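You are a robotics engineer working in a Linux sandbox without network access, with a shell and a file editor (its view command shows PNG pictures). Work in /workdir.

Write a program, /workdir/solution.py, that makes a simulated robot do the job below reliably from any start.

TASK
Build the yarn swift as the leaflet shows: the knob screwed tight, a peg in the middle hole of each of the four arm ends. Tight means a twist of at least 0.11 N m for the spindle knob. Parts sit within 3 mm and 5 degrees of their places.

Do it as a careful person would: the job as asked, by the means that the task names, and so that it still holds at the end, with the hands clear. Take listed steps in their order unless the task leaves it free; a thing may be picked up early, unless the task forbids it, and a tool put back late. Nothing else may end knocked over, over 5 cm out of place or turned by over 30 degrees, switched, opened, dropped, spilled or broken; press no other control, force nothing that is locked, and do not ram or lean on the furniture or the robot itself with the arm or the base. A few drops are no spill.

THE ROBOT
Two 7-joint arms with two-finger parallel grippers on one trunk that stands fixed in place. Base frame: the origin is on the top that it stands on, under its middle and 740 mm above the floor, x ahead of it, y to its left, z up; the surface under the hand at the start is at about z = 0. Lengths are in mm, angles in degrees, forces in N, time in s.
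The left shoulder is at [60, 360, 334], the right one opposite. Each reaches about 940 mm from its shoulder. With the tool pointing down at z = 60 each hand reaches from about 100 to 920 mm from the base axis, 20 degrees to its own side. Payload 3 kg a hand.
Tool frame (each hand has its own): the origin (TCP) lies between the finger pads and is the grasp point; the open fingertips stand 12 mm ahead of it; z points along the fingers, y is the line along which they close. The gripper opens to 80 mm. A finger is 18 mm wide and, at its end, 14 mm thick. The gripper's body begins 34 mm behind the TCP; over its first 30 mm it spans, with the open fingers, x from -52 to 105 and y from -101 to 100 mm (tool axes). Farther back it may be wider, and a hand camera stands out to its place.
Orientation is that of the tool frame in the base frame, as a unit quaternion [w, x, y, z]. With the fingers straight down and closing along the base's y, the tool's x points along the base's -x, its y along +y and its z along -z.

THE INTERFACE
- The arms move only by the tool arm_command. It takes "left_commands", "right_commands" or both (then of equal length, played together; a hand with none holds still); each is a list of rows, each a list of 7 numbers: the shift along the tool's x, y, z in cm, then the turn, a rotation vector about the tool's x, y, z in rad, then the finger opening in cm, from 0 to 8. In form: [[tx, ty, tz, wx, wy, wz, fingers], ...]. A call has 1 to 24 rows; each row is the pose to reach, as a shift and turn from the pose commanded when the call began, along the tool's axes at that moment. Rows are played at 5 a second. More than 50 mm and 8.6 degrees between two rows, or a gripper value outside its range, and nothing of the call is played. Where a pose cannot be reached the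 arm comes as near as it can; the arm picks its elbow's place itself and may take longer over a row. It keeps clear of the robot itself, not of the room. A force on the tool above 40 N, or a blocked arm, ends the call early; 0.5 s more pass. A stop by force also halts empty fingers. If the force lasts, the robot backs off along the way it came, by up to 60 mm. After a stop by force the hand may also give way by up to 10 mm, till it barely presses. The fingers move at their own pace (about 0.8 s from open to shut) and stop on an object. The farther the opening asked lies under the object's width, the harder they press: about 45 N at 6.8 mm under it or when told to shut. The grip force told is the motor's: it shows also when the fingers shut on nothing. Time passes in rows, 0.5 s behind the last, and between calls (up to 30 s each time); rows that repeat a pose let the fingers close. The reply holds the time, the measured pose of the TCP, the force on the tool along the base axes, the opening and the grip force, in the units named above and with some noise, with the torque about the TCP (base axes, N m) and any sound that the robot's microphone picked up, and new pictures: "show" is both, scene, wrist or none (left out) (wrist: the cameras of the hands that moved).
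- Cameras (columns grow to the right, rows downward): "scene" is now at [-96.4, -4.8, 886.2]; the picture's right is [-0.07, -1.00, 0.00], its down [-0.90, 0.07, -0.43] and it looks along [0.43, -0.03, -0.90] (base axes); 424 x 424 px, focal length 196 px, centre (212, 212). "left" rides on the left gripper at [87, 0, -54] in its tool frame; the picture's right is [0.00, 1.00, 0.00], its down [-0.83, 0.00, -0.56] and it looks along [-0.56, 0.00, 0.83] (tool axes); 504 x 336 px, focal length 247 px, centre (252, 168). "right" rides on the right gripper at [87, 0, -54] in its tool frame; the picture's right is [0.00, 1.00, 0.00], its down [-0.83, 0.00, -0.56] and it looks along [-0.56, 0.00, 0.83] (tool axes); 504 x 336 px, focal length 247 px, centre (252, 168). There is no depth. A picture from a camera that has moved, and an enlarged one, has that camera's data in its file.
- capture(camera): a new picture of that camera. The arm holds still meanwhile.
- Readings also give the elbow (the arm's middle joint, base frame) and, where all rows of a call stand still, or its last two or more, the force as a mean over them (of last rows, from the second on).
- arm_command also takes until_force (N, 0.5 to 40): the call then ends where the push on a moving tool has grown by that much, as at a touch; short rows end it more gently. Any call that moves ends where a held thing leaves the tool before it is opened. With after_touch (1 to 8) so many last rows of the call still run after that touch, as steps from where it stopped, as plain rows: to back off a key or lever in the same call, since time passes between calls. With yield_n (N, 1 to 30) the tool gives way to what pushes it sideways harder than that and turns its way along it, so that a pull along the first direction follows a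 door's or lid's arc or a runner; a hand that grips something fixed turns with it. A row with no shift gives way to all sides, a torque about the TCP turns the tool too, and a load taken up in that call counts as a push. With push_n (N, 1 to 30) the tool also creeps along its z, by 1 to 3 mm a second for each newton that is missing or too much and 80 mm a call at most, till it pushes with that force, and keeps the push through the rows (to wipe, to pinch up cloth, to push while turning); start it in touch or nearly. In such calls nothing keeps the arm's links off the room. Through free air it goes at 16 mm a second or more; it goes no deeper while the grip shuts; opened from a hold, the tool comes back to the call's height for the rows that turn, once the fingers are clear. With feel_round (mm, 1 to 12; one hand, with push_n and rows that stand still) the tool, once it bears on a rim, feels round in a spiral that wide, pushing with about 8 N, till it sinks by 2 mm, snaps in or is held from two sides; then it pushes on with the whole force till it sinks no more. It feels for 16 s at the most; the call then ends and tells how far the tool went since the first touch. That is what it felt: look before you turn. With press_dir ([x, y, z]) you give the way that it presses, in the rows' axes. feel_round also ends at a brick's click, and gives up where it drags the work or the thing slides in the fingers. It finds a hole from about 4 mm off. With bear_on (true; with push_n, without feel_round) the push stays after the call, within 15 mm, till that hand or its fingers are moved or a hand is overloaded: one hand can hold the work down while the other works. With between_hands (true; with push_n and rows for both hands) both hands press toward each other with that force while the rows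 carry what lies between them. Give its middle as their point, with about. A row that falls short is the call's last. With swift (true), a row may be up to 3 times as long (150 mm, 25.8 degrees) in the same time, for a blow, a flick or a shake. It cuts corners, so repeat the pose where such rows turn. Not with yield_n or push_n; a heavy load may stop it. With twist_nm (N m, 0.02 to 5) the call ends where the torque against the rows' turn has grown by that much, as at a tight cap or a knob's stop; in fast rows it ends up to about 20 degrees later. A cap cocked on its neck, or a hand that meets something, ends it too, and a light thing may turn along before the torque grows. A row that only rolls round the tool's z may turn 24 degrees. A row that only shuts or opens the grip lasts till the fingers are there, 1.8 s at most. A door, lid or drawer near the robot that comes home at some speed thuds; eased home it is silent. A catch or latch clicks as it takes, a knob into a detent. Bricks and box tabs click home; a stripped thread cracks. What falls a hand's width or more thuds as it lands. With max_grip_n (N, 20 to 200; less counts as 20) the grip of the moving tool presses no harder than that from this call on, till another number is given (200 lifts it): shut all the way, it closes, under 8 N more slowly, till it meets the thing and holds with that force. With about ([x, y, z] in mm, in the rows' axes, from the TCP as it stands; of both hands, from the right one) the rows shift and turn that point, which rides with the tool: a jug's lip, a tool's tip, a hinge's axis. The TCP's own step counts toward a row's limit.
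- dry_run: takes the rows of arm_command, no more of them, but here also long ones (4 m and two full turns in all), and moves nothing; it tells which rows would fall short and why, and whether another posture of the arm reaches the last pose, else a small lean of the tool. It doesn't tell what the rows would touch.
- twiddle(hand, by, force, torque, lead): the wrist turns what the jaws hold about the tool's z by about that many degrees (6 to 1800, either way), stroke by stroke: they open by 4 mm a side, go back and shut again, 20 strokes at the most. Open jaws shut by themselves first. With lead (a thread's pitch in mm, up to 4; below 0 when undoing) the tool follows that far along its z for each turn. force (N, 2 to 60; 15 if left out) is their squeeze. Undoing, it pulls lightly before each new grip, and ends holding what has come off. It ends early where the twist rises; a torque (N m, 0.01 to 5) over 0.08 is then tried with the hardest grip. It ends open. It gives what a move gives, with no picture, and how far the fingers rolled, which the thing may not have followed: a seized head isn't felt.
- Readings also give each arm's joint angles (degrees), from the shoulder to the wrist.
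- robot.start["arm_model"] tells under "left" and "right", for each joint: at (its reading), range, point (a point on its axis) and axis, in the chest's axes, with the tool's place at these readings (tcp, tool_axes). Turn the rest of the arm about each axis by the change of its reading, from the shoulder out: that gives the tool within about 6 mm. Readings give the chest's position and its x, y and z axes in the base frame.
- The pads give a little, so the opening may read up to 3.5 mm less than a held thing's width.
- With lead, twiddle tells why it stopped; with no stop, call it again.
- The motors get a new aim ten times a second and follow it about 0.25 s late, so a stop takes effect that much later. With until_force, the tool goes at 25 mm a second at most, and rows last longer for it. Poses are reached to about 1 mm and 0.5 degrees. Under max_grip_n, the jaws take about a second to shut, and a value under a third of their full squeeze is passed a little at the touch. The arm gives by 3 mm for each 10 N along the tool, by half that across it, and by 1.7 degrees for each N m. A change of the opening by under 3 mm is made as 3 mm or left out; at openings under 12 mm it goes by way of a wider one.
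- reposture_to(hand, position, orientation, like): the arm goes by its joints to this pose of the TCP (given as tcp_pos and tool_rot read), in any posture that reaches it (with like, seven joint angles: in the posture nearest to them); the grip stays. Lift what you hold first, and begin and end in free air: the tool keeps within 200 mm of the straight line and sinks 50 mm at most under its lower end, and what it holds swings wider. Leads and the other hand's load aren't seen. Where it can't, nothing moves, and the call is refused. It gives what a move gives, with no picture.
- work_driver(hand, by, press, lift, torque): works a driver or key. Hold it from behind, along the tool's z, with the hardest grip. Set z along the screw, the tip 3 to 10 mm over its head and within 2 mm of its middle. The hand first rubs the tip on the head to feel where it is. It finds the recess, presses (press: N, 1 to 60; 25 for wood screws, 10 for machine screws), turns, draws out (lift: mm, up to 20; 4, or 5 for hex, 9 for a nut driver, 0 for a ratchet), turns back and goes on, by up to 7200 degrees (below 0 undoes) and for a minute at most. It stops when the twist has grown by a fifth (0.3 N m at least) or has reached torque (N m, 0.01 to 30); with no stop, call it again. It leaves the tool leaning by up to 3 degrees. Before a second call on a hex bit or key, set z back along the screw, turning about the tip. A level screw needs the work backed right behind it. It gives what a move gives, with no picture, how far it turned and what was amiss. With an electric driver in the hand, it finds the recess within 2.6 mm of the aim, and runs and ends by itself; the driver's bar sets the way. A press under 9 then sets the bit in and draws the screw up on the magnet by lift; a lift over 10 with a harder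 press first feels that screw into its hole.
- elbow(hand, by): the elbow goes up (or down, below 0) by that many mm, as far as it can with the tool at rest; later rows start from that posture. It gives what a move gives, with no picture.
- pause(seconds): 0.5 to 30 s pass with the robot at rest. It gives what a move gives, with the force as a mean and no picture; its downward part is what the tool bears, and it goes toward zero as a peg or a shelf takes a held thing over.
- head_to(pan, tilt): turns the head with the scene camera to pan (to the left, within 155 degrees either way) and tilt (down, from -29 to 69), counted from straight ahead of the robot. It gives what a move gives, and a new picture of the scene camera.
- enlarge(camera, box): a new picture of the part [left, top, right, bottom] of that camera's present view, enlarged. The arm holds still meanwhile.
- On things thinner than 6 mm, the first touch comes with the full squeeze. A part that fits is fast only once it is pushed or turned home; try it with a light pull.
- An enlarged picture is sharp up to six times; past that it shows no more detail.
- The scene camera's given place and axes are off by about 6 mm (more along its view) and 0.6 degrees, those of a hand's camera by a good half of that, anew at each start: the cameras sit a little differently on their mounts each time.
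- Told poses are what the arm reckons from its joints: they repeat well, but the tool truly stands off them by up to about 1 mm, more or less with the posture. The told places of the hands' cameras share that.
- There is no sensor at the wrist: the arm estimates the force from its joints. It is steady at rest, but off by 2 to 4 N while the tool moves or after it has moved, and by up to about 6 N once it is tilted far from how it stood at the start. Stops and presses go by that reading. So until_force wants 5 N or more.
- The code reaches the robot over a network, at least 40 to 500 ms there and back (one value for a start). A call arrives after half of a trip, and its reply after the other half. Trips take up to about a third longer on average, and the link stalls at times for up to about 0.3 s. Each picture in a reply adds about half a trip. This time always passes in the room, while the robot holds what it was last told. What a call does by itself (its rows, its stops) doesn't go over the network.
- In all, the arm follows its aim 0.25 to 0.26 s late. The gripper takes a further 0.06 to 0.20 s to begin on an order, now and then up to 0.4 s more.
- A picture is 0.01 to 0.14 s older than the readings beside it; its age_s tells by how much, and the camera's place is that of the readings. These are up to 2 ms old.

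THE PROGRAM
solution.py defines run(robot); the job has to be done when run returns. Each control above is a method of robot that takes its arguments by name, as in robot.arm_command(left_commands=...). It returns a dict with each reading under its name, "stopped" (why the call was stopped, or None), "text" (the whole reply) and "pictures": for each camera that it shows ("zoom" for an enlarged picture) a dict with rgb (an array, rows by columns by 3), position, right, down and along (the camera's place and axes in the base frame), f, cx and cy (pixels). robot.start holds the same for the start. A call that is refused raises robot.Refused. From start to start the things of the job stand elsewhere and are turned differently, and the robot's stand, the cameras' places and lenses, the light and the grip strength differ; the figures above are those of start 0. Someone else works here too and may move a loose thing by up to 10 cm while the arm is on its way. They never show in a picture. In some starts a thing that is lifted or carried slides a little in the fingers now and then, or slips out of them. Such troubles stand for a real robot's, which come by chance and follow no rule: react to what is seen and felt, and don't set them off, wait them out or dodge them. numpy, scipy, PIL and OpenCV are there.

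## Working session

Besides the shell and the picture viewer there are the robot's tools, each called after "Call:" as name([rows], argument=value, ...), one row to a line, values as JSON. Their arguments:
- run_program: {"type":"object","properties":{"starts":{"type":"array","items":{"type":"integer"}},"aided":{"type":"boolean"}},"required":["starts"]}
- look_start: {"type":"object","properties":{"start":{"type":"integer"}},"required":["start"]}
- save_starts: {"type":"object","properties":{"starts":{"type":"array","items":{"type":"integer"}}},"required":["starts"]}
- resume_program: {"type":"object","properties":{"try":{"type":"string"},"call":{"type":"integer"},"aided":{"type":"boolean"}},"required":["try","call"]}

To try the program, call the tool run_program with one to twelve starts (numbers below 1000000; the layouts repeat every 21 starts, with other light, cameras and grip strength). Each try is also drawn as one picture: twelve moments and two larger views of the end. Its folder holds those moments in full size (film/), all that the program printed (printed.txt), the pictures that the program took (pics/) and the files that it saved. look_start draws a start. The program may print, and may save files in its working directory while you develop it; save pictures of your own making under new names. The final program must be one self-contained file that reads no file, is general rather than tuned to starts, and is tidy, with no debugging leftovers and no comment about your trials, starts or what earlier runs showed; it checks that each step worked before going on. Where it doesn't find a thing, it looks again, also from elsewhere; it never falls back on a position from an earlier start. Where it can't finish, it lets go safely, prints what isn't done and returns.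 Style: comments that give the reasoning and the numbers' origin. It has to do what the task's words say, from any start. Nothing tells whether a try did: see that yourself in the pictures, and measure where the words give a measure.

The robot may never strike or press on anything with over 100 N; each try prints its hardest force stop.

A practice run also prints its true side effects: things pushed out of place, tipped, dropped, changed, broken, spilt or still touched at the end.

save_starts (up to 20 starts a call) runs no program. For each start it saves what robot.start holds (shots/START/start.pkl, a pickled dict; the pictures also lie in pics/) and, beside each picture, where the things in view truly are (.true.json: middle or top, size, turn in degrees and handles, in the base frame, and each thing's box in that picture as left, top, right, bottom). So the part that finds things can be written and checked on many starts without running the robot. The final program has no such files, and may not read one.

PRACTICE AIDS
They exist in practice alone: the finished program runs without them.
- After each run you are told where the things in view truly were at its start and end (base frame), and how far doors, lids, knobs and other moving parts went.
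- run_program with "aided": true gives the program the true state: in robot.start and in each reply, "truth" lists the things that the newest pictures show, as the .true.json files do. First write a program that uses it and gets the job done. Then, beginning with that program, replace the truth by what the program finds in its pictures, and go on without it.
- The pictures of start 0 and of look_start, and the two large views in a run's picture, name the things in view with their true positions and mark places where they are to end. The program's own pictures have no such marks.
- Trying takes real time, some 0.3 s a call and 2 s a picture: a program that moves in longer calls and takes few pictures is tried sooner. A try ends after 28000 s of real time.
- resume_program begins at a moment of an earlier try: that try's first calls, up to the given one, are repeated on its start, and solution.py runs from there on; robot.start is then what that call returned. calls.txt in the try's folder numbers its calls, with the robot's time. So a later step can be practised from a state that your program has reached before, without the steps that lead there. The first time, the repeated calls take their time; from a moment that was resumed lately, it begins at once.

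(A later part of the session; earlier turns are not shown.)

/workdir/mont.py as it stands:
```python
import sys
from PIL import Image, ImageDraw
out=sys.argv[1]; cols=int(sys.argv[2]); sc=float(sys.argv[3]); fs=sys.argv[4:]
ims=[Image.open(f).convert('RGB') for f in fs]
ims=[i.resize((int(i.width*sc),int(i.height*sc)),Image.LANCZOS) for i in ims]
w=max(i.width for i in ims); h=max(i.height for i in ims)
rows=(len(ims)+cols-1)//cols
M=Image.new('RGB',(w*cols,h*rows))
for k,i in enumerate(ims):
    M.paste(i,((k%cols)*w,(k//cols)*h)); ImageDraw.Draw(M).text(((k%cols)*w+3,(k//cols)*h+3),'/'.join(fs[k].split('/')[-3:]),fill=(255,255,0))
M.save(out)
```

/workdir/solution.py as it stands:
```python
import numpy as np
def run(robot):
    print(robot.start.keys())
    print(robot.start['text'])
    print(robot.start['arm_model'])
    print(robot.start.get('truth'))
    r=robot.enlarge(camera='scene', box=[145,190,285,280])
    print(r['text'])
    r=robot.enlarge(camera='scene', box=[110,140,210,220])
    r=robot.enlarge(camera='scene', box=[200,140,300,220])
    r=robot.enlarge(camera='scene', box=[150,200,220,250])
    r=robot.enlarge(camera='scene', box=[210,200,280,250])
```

View /workdir/pics/a.png

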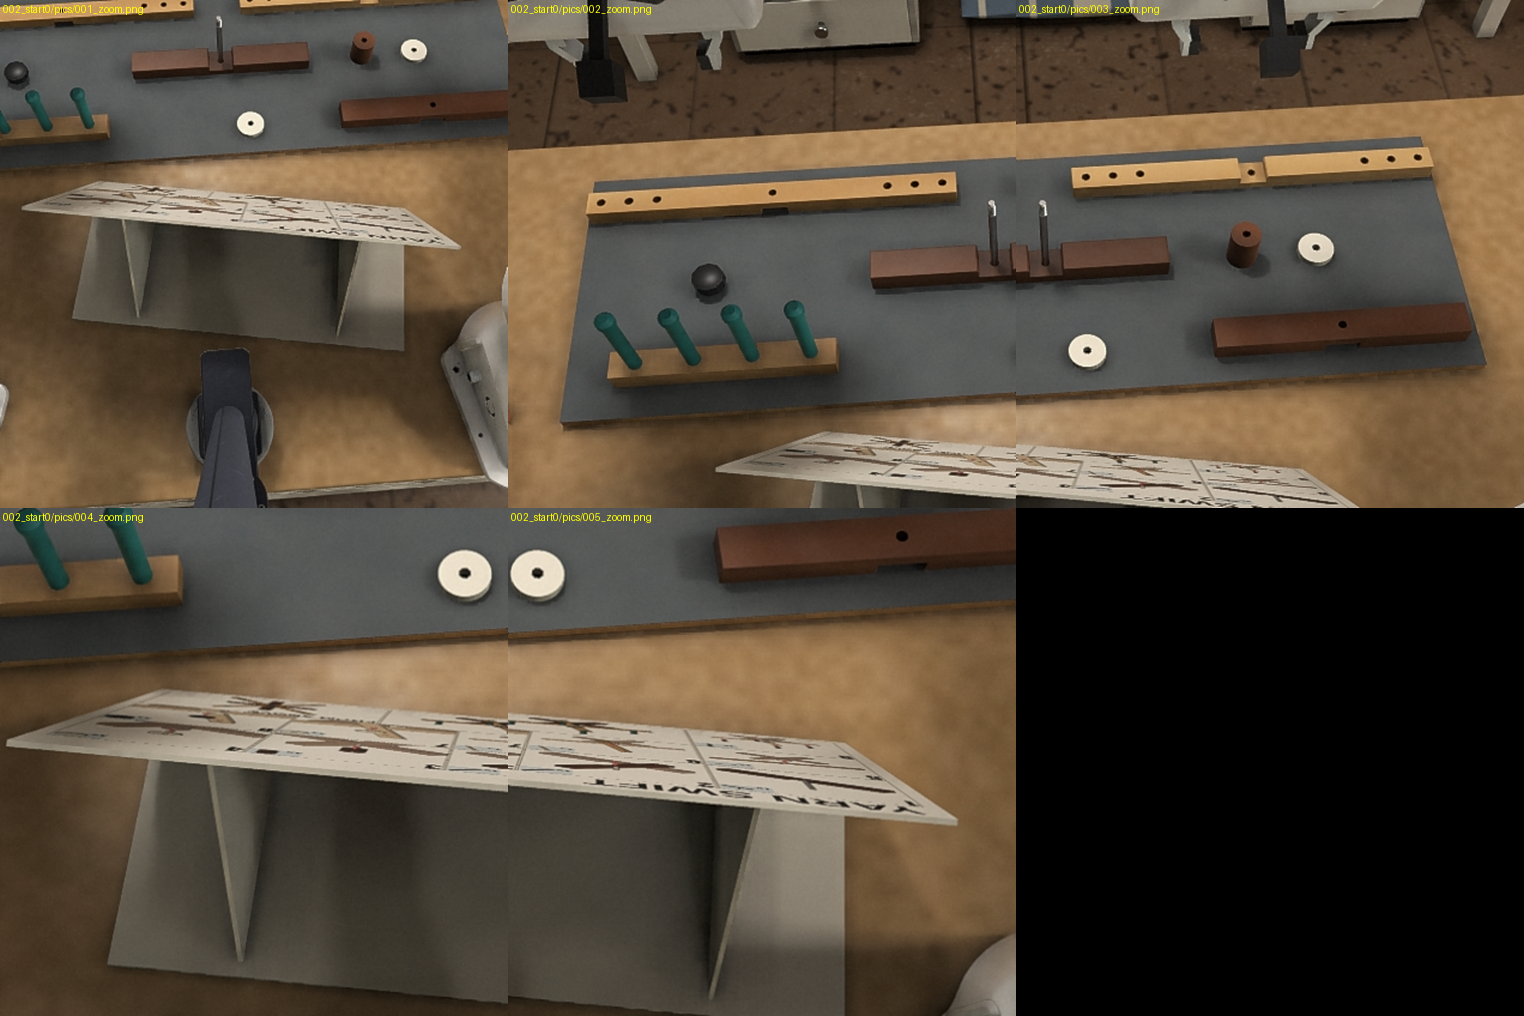

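View /workdir/pics/b.png

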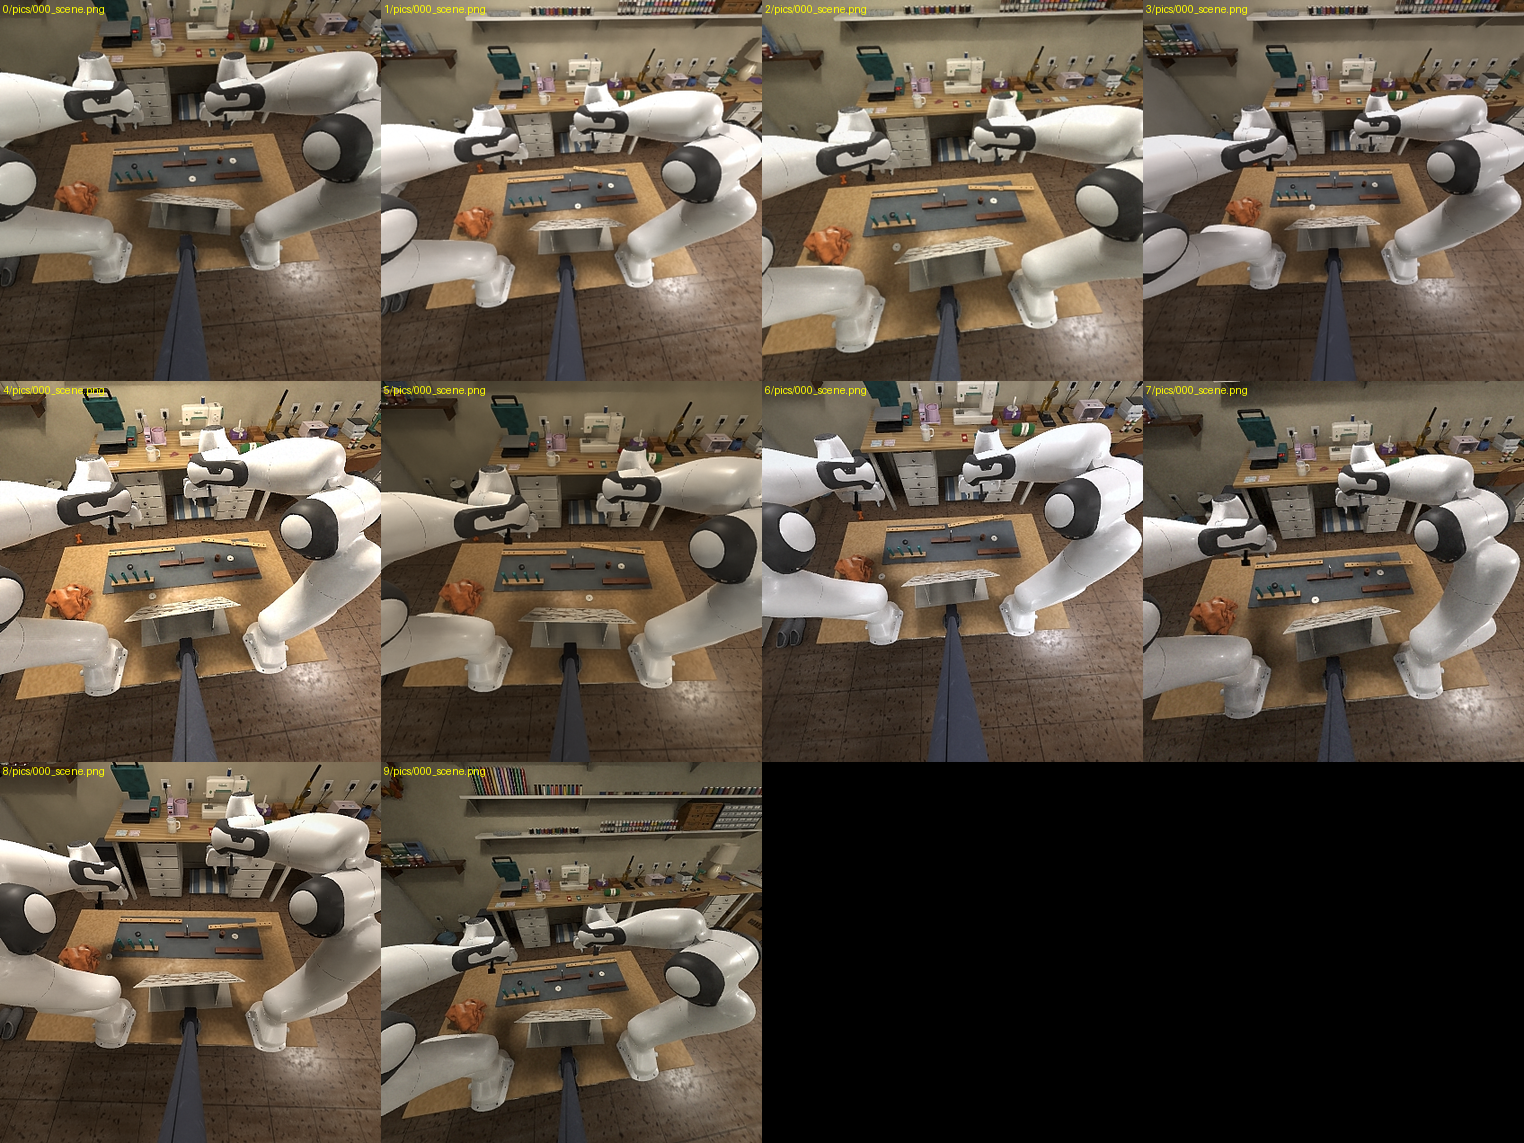

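```bash
cd /workdir; cat > lib0.py <<'E'
import numpy as np
from scipy.spatial.transform import Rotation as Rot
def quat(q): return Rot.from_quat([q[1],q[2],q[3],q[0]]).as_matrix()
def down(yaw=0,pitch=0):
    return Rot.from_euler('z',yaw,degrees=True).as_matrix()@np.diag([-1.,1,-1])@Rot.from_euler('y',pitch,degrees=True).as_matrix()
class B:
    def __init__(s,robot):
        s.r=robot; s.st=robot.start; s.g={'left':8,'right':8}
    def pose(s,h): return np.array(s.st[h+'_tcp_pos'],float),quat(s.st[h+'_tool_rot'])
    def move(s,h,p,R=None,g=None,step=40,astep=8,**k):
        p0,R0=s.pose(h)
        if R is None:R=R0
        if g is not None: s.g[h]=g/10
        while True:
            p0,R0=s.pose(h)
            d=R0.T@(np.array(p,float)-p0); w=Rot.from_matrix(R0.T@R).as_rotvec()
            n=max(1,int(np.ceil(max(np.linalg.norm(d)/step,np.degrees(np.linalg.norm(w))/astep))))
            m=min(n,24)
            rows=[[*(d*i/n/10),*(w*i/n),s.g[h]] for i in range(1,m+1)]
            s.st=s.r.arm_command(**{h+'_commands':[list(map(float,r)) for r in rows]},**k)
            if m==n or s.st['stopped']: break
        print(h,np.round(p,1),'->',s.st[h+'_tcp_pos'],s.st[h+'_joint angles'],s.st[h+'_contact_force'],s.st[h+'_grip_width'],s.st['stopped'])
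        return s.st
E
cat lib0.py > solution.py; cat >> solution.py <<'E'
def run(robot):
    b=B(robot)
    b.move('right',[450,-400,350],down(0))
    b.move('left',[500,100,330],down(-90))
    r=b.move('left',[480,-20,330],down(-175))
    print(r['text'])
    robot.capture(camera='left')
    r=b.move('left',[450,-60,260],down(-175,-25))
    print(r['text'])
    r=robot.capture(camera='left')
    print(r.keys(), r['pictures']['left'].keys())
    for bx in ([100,50,400,250],[100,60,260,170],[240,60,400,170],[100,150,260,260],[240,150,400,260]):
        robot.enlarge(camera='left',box=bx)
E
```

```text
(no output)
```

Call:
run_program(starts=[0])

```text
start 0: the program ran to its end; ended at 10 s after 11 calls; force stops 0; side effects: none; picture: runs/003_start0/film.png
truly, at the start (base frame, mm): cross foot middle [410.0, -315.0, 22.0], turned 90.0 degrees; swift spacer middle [515.0, -230.0, 31.0], turned 90.0 degrees; swift arm middle [620.0, -256.0, 20.0], turned 90.0 degrees; nylon washer middle [515.0, -310.0, 15.0], turned 90.0 degrees; swift arm middle [620.0, 216.0, 20.0], turned 90.0 degrees; nylon washer middle [407.0, -56.0, 15.0], turned -30.0 degrees; yarn peg middle [415.0, 170.0, 66.0], turned 90.0 degrees; yarn peg middle [415.0, 228.0, 66.0], turned 90.0 degrees; yarn peg middle [415.0, 286.0, 66.0], turned 90.0 degrees; yarn peg middle [415.0, 344.0, 66.0], turned 90.0 degrees; spindle knob middle [515.0, 280.0, 22.0], turned 90.0 degrees; swift foot with spindle middle [515.0, -20.0, 67.0], turned 90.0 degrees; grey project board middle [515.0, -20.0, 16.0], turned 90.0 degrees; yarn swift leaflet middle [208.0, -31.0, 133.0], turned 80.0 degrees
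truly, at the end (base frame, mm): cross foot middle [410.0, -315.0, 22.0], turned 90.0 degrees; swift spacer middle [515.0, -230.0, 31.0], turned 90.0 degrees; swift arm middle [620.0, -256.0, 20.0], turned 90.0 degrees; nylon washer middle [515.0, -310.0, 15.0], turned 90.0 degrees; swift arm middle [620.0, 216.0, 20.0], turned 90.0 degrees; nylon washer middle [407.0, -56.0, 15.0], turned -30.0 degrees; yarn peg middle [415.0, 170.0, 66.0], turned 90.0 degrees; yarn peg middle [415.0, 228.0, 66.0], turned 90.0 degrees; yarn peg middle [415.0, 286.0, 66.0], turned 90.0 degrees; yarn peg middle [415.0, 344.0, 66.0], turned 90.0 degrees; spindle knob middle [515.0, 280.0, 22.0], turned 90.0 degrees; swift foot with spindle middle [515.0, -20.0, 67.0], turned 90.0 degrees; grey project board middle [515.0, -20.0, 16.0], turned 90.0 degrees; yarn swift leaflet middle [208.0, -31.0, 133.0], turned 80.0 degrees
right [ 450 -400  350] -> [450.3, -399.2, 350.1] [2.8, -28.5, -7.8, 144.3, -4.1, 64.1, -2.2] [0.4, 0.3, -0.6] 79.9 None
left [500 100 330] -> [499.8, 100.2, 330.0] [20.6, -6.1, 9.8, 125.9, 1.1, 60.2, -60.3] [0.3, 0.6, 2.5] 79.9 None
left [480 -20 330] -> [479.9, -20.9, 330.5] [27.2, 3.5, 15.2, 114.5, -0.9, 62.1, -132.3] [1.1, -2.7, 0.9] 79.9 None
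clock: 8.2
left_tcp_pos: [479.9, -20.9, 330.5]
left_tool_rot: [0.001, 0.999, 0.042, -0.001]
left_contact_force: [1.1, -2.7, 0.9]
left_torque: [0.34, 0.19, 0.04]
left_grip_width: 79.9
left_finger_force: 0.0
left_joint angles: [27.2, 3.5, 15.2, 114.5, -0.9, 62.1, -132.3]
left_elbow: [138.0, 295.9, 645.0]
right_tcp_pos: [450.2, -399.2, 350.1]
right_tool_rot: [0.0, 0.0, 1.0, 0.0]
right_contact_force: [0.6, 0.2, -0.8]
right_torque: [-0.05, 0.06, -0.12]
right_grip_width: 79.9
right_finger_force: 0.1
right_joint angles: [2.8, -28.6, -7.8, 144.3, -4.1, 64.1, -2.2]
right_elbow: [-18.9, -375.2, 650.9]
left joints allow a turn about the tool's z of: [70.0, -250.0]
chest position: [0.1, 0.0, 334.1]
chest axes: [[1.0, 0.0, 0.0], [0.0, 1.0, 0.0], [0.0, 0.0, 1.0]]
head pan, tilt: [-4.2, 64.5]
left [450 -60 260] -> [450.5, -60.4, 260.0] [25.9, 19.0, 17.2, 103.7, 13.4, 75.4, -137.1] [-0.2, -0.2, 1.4] 79.9 None
clock: 9.7
left_tcp_pos: [450.5, -60.4, 260.0]
left_tool_rot: [0.011, 0.975, 0.045, -0.216]
left_contact_force: [-0.2, -0.2, 1.4]
left_torque: [0.09, -0.18, 0.04]
left_grip_width: 79.9
left_finger_force: 0.0
left_joint angles: [25.9, 19.0, 17.2, 103.7, 13.4, 75.4, -137.1]
left_elbow: [209.0, 260.0, 607.2]
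right_tcp_pos: [450.3, -399.2, 350.1]
right_tool_rot: [0.0, 0.0, 1.0, 0.0]
right_contact_force: [0.5, 0.5, -0.8]
right_torque: [-0.11, 0.06, -0.11]
right_grip_width: 79.9
right_finger_force: 0.1
right_joint angles: [2.8, -28.6, -7.8, 144.3, -4.1, 64.1, -2.2]
right_elbow: [-18.9, -375.2, 650.9]
left joints allow a turn about the tool's z of: [70.0, -260.0]
chest position: [0.1, 0.0, 334.1]
chest axes: [[1.0, 0.0, 0.0], [0.0, 1.0, 0.0], [0.0, 0.0, 1.0]]
head pan, tilt: [-4.2, 64.5]
dict_keys(['stopped', 'text', 'taken', 'pictures']) dict_keys(['position', 'right', 'down', 'along', 'f', 'cx', 'cy', 'age_s', 'rgb'])
```

```bash
cd /workdir; ls runs/003_start0/pics; python3 mont.py pics/a.png 3 1.0 runs/003_start0/pics/00[4-9]*.png runs/003_start0/pics/01*.png
```

```text
000_left.json
000_left.png
000_right.json
000_right.png
000_scene.json
000_scene.png
005_left.json
005_left.png
007_left.json
007_left.png
008_zoom.json
008_zoom.png
009_zoom.json
009_zoom.png
010_zoom.json
010_zoom.png
011_zoom.json
011_zoom.png
012_zoom.json
012_zoom.png
```

View /workdir/pics/a.png

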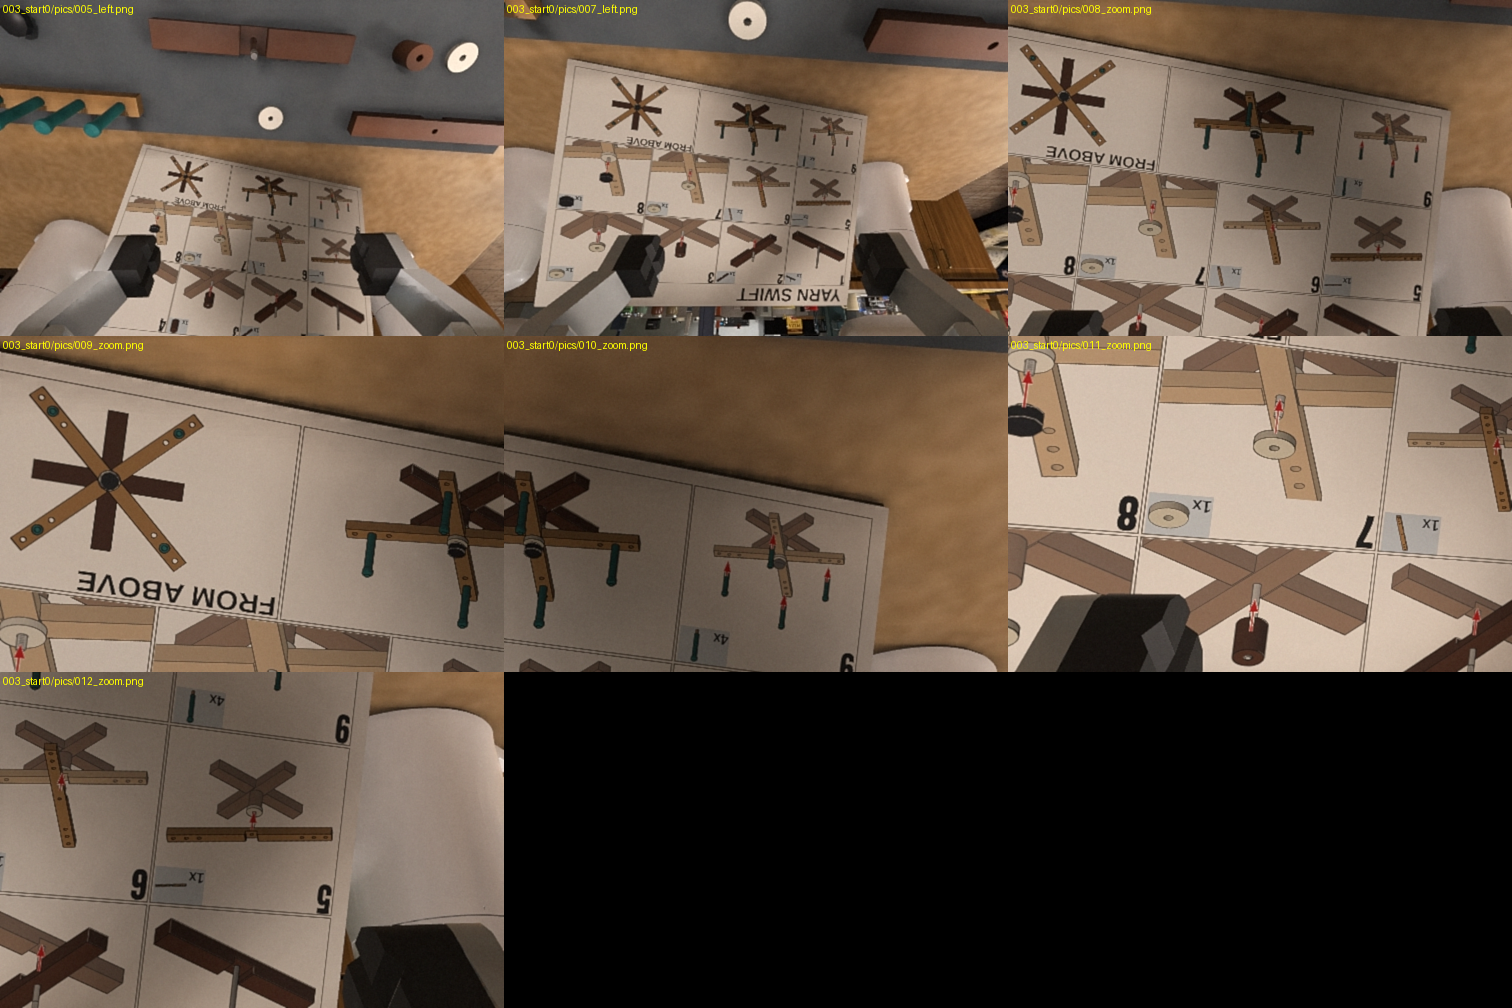

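```bash
cd /workdir; cat lib0.py > solution.py; cat >> solution.py <<'E'
def run(robot):
    b=B(robot)
    b.move('right',[450,-400,350],down(0))
    b.move('left',[500,100,380],down(-90))
    r=b.move('left',[480,-20,380],down(-175))
    r=b.move('left',[450,-20,340],down(-180,-35))
    r=robot.capture(camera='left')
    for y in (0,75,150):
      for x in (70,190,310):
        robot.enlarge(camera='left',box=[x,y,x+135,y+90])
E
```

```text
(no output)
```

Call:
run_program(starts=[0,9])

```text
start 0: the program ran to its end; ended at 11 s after 14 calls; force stops 0; side effects: none; picture: runs/004_start0/film.png
truly, at the start (base frame, mm): cross foot middle [410.0, -315.0, 22.0], turned 90.0 degrees; swift spacer middle [515.0, -230.0, 31.0], turned 90.0 degrees; swift arm middle [620.0, -256.0, 20.0], turned 90.0 degrees; nylon washer middle [515.0, -310.0, 15.0], turned 90.0 degrees; swift arm middle [620.0, 216.0, 20.0], turned 90.0 degrees; nylon washer middle [407.0, -56.0, 15.0], turned -30.0 degrees; yarn peg middle [415.0, 170.0, 66.0], turned 90.0 degrees; yarn peg middle [415.0, 228.0, 66.0], turned 90.0 degrees; yarn peg middle [415.0, 286.0, 66.0], turned 90.0 degrees; yarn peg middle [415.0, 344.0, 66.0], turned 90.0 degrees; spindle knob middle [515.0, 280.0, 22.0], turned 90.0 degrees; swift foot with spindle middle [515.0, -20.0, 67.0], turned 90.0 degrees; grey project board middle [515.0, -20.0, 16.0], turned 90.0 degrees; yarn swift leaflet middle [208.0, -31.0, 133.0], turned 80.0 degrees
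truly, at the end (base frame, mm): cross foot middle [410.0, -315.0, 22.0], turned 90.0 degrees; swift spacer middle [515.0, -230.0, 31.0], turned 90.0 degrees; swift arm middle [620.0, -256.0, 20.0], turned 90.0 degrees; nylon washer middle [515.0, -310.0, 15.0], turned 90.0 degrees; swift arm middle [620.0, 216.0, 20.0], turned 90.0 degrees; nylon washer middle [407.0, -56.0, 15.0], turned -30.0 degrees; yarn peg middle [415.0, 170.0, 66.0], turned 90.0 degrees; yarn peg middle [415.0, 228.0, 66.0], turned 90.0 degrees; yarn peg middle [415.0, 286.0, 66.0], turned 90.0 degrees; yarn peg middle [415.0, 344.0, 66.0], turned 90.0 degrees; spindle knob middle [515.0, 280.0, 22.0], turned 90.0 degrees; swift foot with spindle middle [515.0, -20.0, 67.0], turned 90.0 degrees; grey project board middle [515.0, -20.0, 16.0], turned 90.0 degrees; yarn swift leaflet middle [208.0, -31.0, 133.0], turned 80.0 degrees
right [ 450 -400  350] -> [450.3, -399.2, 350.1] [2.8, -28.5, -7.8, 144.3, -4.1, 64.1, -2.2] [0.4, 0.3, -0.6] 79.9 None
left [500 100 380] -> [500.2, 100.0, 380.5] [21.0, -8.3, 9.1, 120.7, 1.5, 67.4, -60.6] [0.4, 1.4, 2.3] 79.9 None
left [480 -20 380] -> [479.4, -20.2, 379.4] [28.7, 1.6, 13.7, 109.5, -0.6, 69.2, -132.5] [0.7, -1.6, 1.1] 79.9 None
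left [450 -20 340] -> [449.8, -20.7, 341.1] [24.5, 16.8, 13.6, 94.8, 17.4, 96.6, -143.7] [-0.5, 0.7, 1.5] 79.9 None

start 9: the program ran to its end; ended at 15 s after 14 calls; force stops 0; side effects: none; picture: runs/004_start9/film.png
truly, at the start (base frame, mm): cross foot middle [410.0, -315.0, 22.0], turned 90.0 degrees; swift spacer middle [515.0, -230.0, 31.0], turned 90.0 degrees; swift arm middle [620.0, -256.0, 20.0], turned 90.0 degrees; nylon washer middle [515.0, -310.0, 15.0], turned 90.0 degrees; swift arm middle [620.0, 216.0, 20.0], turned 90.0 degrees; nylon washer middle [437.0, 17.0, 15.0], turned -168.0 degrees; yarn peg middle [415.0, 170.0, 66.0], turned 90.0 degrees; yarn peg middle [415.0, 228.0, 66.0], turned 90.0 degrees; yarn peg middle [415.0, 286.0, 66.0], turned 90.0 degrees; yarn peg middle [415.0, 344.0, 66.0], turned 90.0 degrees; spindle knob middle [515.0, 280.0, 22.0], turned 90.0 degrees; swift foot with spindle middle [515.0, -20.0, 67.0], turned 90.0 degrees; grey project board middle [515.0, -20.0, 16.0], turned 90.0 degrees; orange t-shirt middle [339.0, 569.0, 31.0], its own corners (two of the hem, then the upper outer ends) [[327.0, 601.0, 9.0], [320.0, 575.0, 1.0], [252.0, 511.0, 1.0], [438.0, 596.0, 2.0]], the middle of its top edge [355.0, 525.0, 2.0], 22% lying open; yarn swift leaflet middle [195.0, -5.0, 133.0], turned 85.0 degrees
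truly, at the end (base frame, mm): cross foot middle [410.0, -315.0, 22.0], turned 90.0 degrees; swift spacer middle [515.0, -230.0, 31.0], turned 90.0 degrees; swift arm middle [620.0, -256.0, 20.0], turned 90.0 degrees; nylon washer middle [515.0, -310.0, 15.0], turned 90.0 degrees; swift arm middle [620.0, 216.0, 20.0], turned 90.0 degrees; nylon washer middle [437.0, 17.0, 15.0], turned -168.0 degrees; yarn peg middle [415.0, 228.0, 66.0], turned 90.0 degrees; yarn peg middle [415.0, 286.0, 66.0], turned 90.0 degrees; yarn peg middle [415.0, 344.0, 66.0], turned 90.0 degrees; swift foot with spindle middle [515.0, -20.0, 67.0], turned 90.0 degrees; grey project board middle [515.0, -20.0, 16.0], turned 90.0 degrees; yarn swift leaflet middle [195.0, -5.0, 133.0], turned 85.0 degrees
right [ 450 -400  350] -> [449.6, -399.5, 350.1] [3.5, -28.8, -8.5, 144.4, -4.5, 64.1, -2.0] [-0.4, -0.5, 1.7] 80.0 None
left [500 100 380] -> [499.7, 100.1, 379.7] [24.7, -8.1, 5.7, 120.7, 0.8, 67.5, -60.0] [-0.5, 1.0, -1.6] 80.0 None
left [480 -20 380] -> [479.7, -20.0, 379.8] [32.0, 1.4, 10.4, 109.7, -0.5, 68.9, -132.4] [0.0, 0.3, 0.3] 80.0 None
left [450 -20 340] -> [449.9, -19.7, 341.3] [27.4, 16.7, 10.3, 94.8, 17.9, 96.9, -144.7] [-0.9, -1.1, 0.7] 80.0 None
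```

```bash
cd /workdir; cat > mosaic.py <<'E'
import sys,glob,json,numpy as np,cv2
d=sys.argv[1]
base=json.load(open(glob.glob(d+'/pics/005_left.json')[0]))
S=3.6
M=np.zeros((int(260*S),int(400*S),3),np.uint8)
for f in sorted(glob.glob(d+'/pics/*zoom.json')):
    j=json.load(open(f)); im=cv2.imread(f[:-4]+'png')
    k=base['f']/j['f']
    A=np.array([[k*S,0,(base['cx']-j['cx']*k-60)*S],[0,k*S,(base['cy']-j['cy']*k)*S]])
    w=cv2.warpAffine(im,A,M.shape[1::-1]); m=cv2.warpAffine(np.ones(im.shape[:2],np.uint8),A,M.shape[1::-1],flags=cv2.INTER_NEAREST)
    m=cv2.erode(m,np.ones((3,3)))
    M[m>0]=w[m>0]
cv2.imwrite(sys.argv[2],cv2.convertScaleAbs(M[::-1,::-1],alpha=1.3))
E
python3 mosaic.py runs/004_start0 pics/a.png; python3 mosaic.py runs/004_start9 pics/b.png
```

```text
Traceback (most recent call last):
  File "/workdir/mosaic.py", line 3, in <module>
    base=json.load(open(glob.glob(d+'/pics/005_left.json')[0]))
                        ~~~~~~~~~~~~~~~~~~~~~~~~~~~~~~~~~~^^^
IndexError: list index out of range
Traceback (most recent call last):
  File "/workdir/mosaic.py", line 3, in <module>
    base=json.load(open(glob.glob(d+'/pics/005_left.json')[0]))
                        ~~~~~~~~~~~~~~~~~~~~~~~~~~~~~~~~~~^^^
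IndexError: list index out of range
```

View /workdir/pics/a.png

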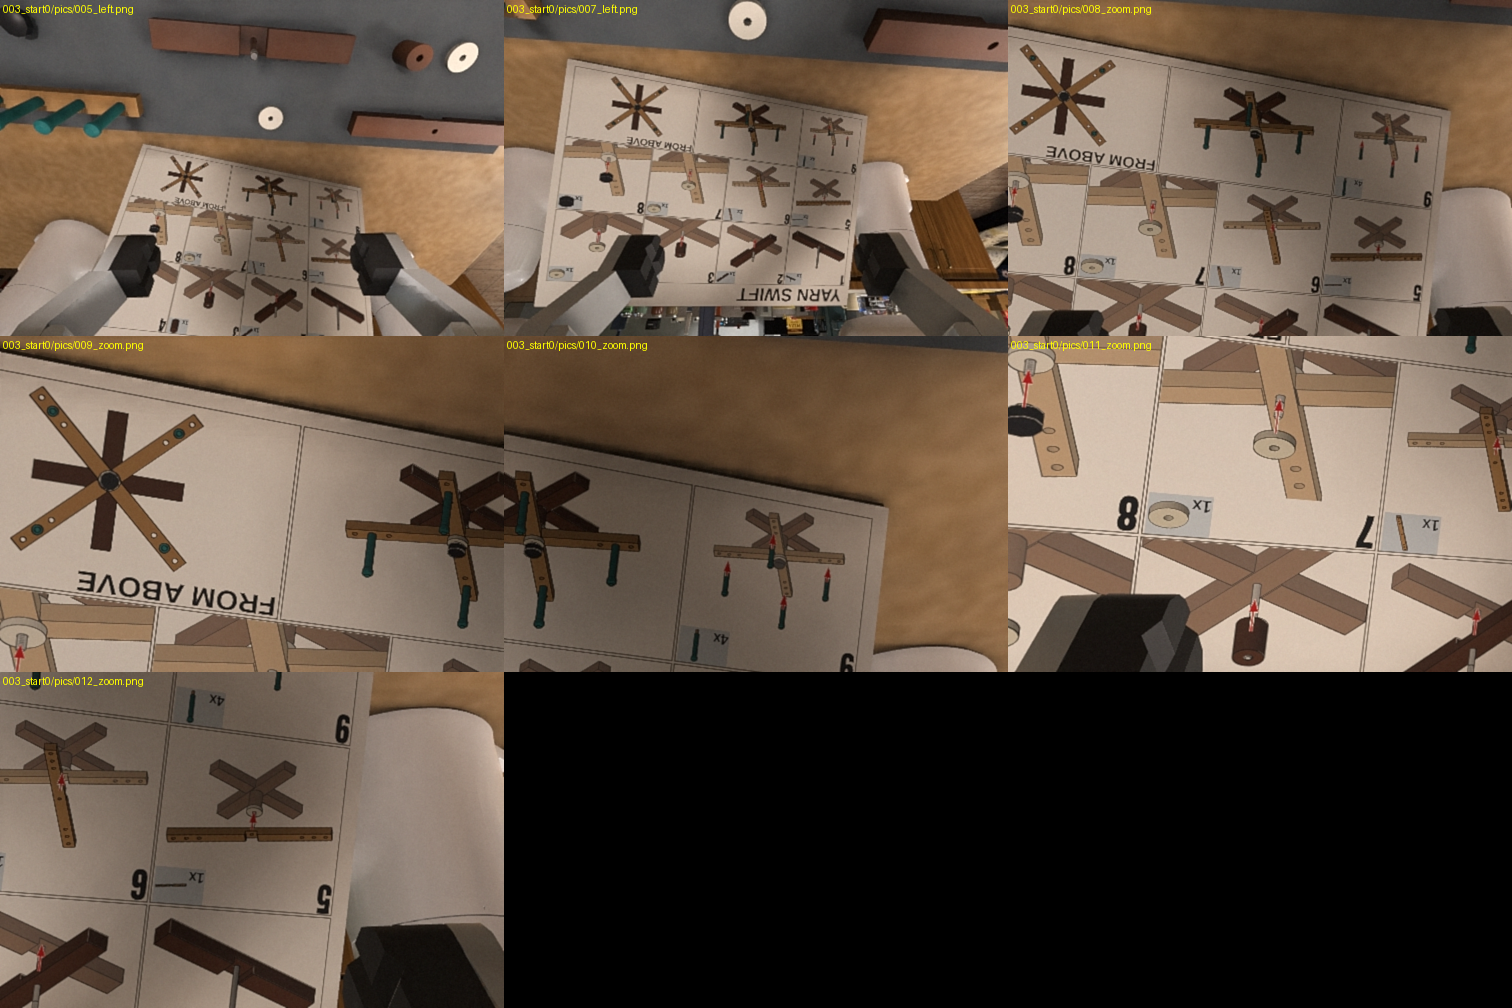

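View /workdir/pics/b.png

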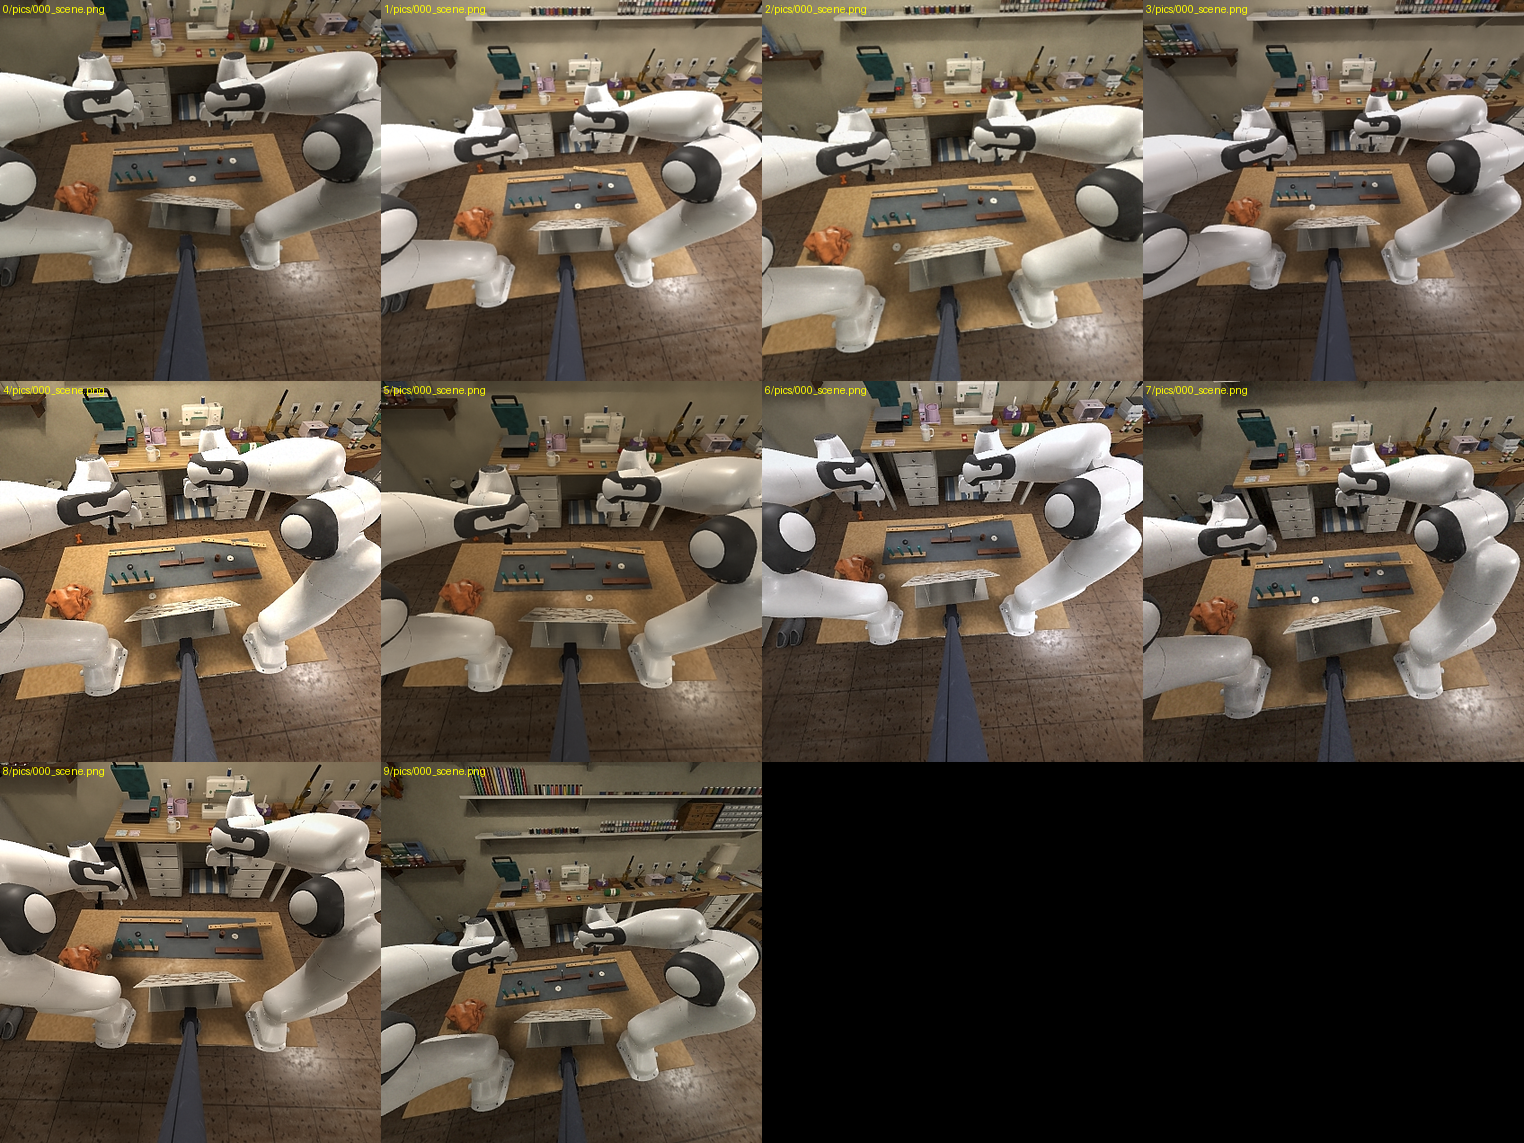

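```bash
cd /workdir; ls runs/004_start0/pics | head -12; sed -i "s#glob.glob(d+'/pics/005_left.json')\[0\]#sorted(glob.glob(d+'/pics/*_left.json'))[-1]#" mosaic.py;python3 mosaic.py runs/004_start0 pics/a.png && python3 mosaic.py runs/004_start9 pics/b.png
```

```text
000_left.json
000_left.png
000_right.json
000_right.png
000_scene.json
000_scene.png
006_left.json
006_left.png
007_zoom.json
007_zoom.png
008_zoom.json
008_zoom.png
```

View /workdir/pics/a.png

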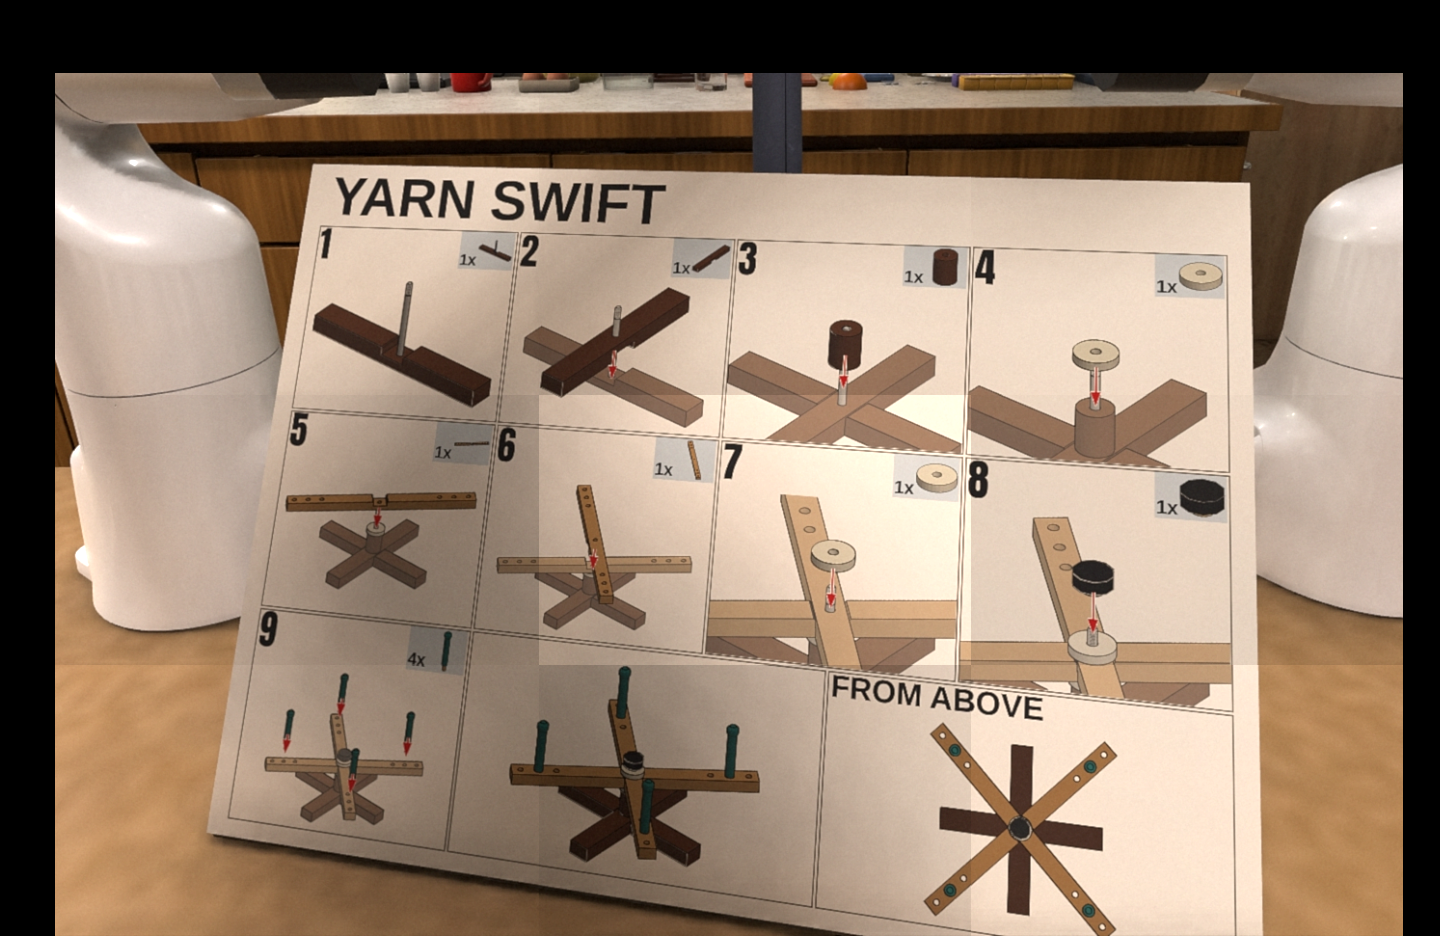

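View /workdir/pics/b.png

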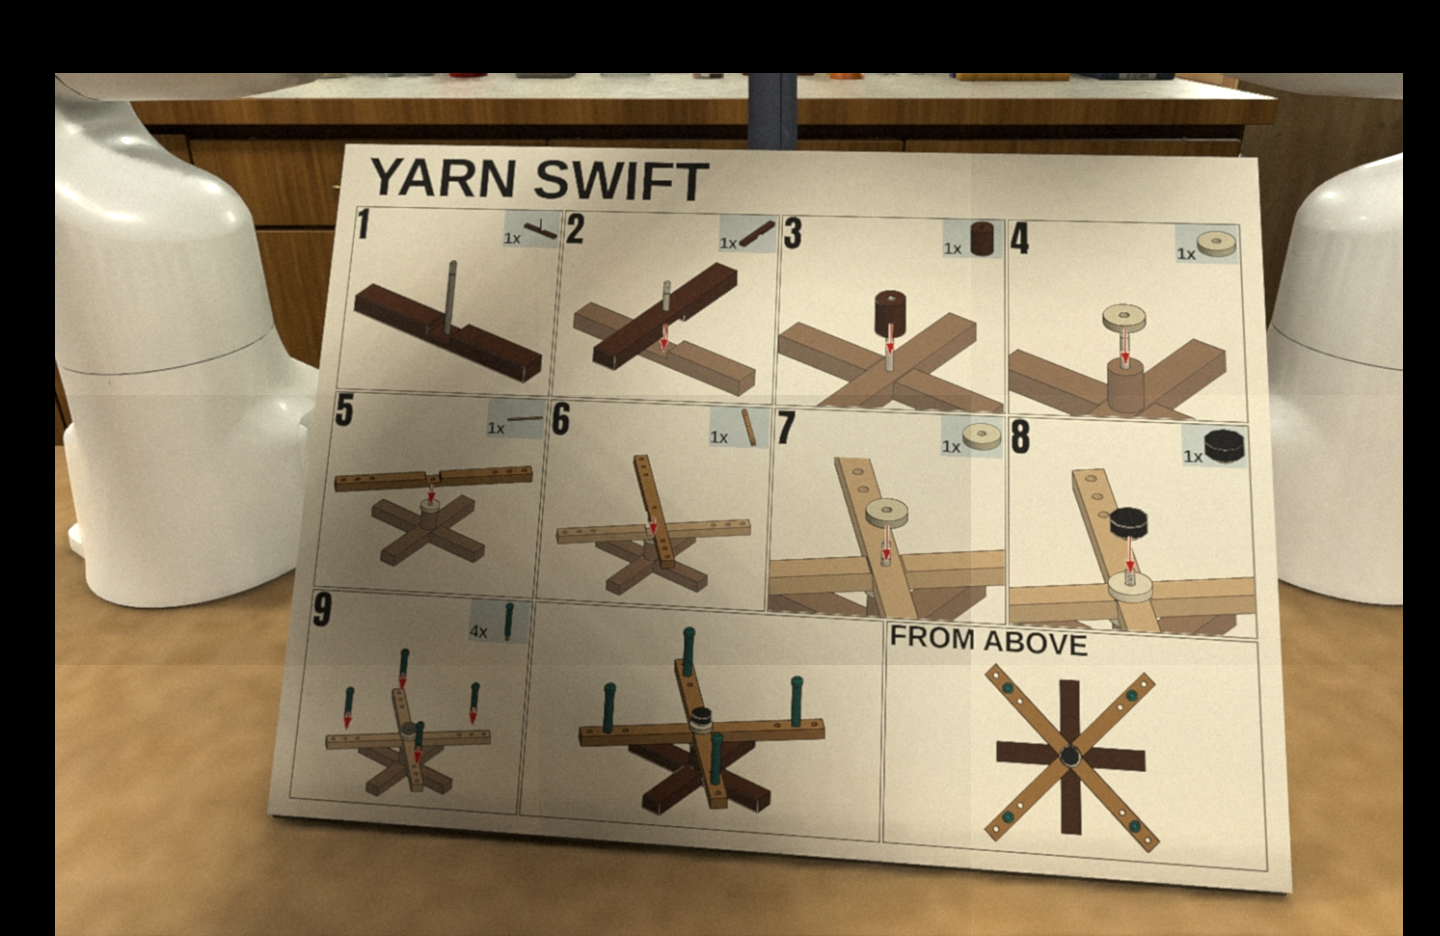

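```bash
cd /workdir; cat >> lib0.py <<'E'
def proj(c,P):
    d=np.array(P,float)-np.array(c['position'])
    z=d@np.array(c['along'])
    return np.array([c['cx']+c['f']*(d@np.array(c['right']))/z,c['cy']+c['f']*(d@np.array(c['down']))/z]),z
def zoomat(robot,h,c,P,mm):
    u,z=proj(c,P); s=c['f']*mm/z/2
    return robot.enlarge(camera=h,box=[float(max(0,u[0]-1.5*s)),float(max(0,u[1]-s)),float(min(504,u[0]+1.5*s)),float(min(336,u[1]+s))])
def view(b,h,P,dist,yaw,pitch,mm):
    R=down(yaw,pitch)
    a=np.array([-0.5616,0,0.8274]); 
    p=np.array(P,float)-R@(np.array([87,0,-54.])+a*dist)
    b.move(h,[p[0],p[1],max(p[2],200)],R)
    r=b.move(h,p,R,show='wrist')
    zoomat(b.r,h,r['pictures'][h],P,mm)
    b.move(h,[p[0],p[1],max(p[2],200)],R)
E
cat lib0.py > solution.py; cat >> solution.py <<'E'
def run(robot):
    b=B(robot)
    b.move('left',[500,350,320],down(0))
    view(b,'right',[515,-310,19],160,0,34,50)
    view(b,'right',[515,-230,51],160,0,34,50)
    view(b,'right',[410,-315,33],160,0,34,50)
    view(b,'right',[620,-256,29],160,0,34,50)
    view(b,'right',[620,-410,29],160,0,34,70)
    view(b,'right',[515,-20,122],160,0,34,50)
    view(b,'right',[515,-20,110],180,0,-20,50)
    view(b,'right',[515,-20,70],230,0,-20,130)
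    view(b,'right',[410,-315,22],200,0,-10,50)
    b.move('right',[450,-400,350],down(0))
    view(b,'left',[515,280,32],220,0,34,50)
    view(b,'left',[515,280,22],200,-90,-15,50)
    view(b,'left',[415,170,66],230,90,-15,130)
    view(b,'left',[620,216,20],200,0,0,50)
E
```

```text
(no output)
```

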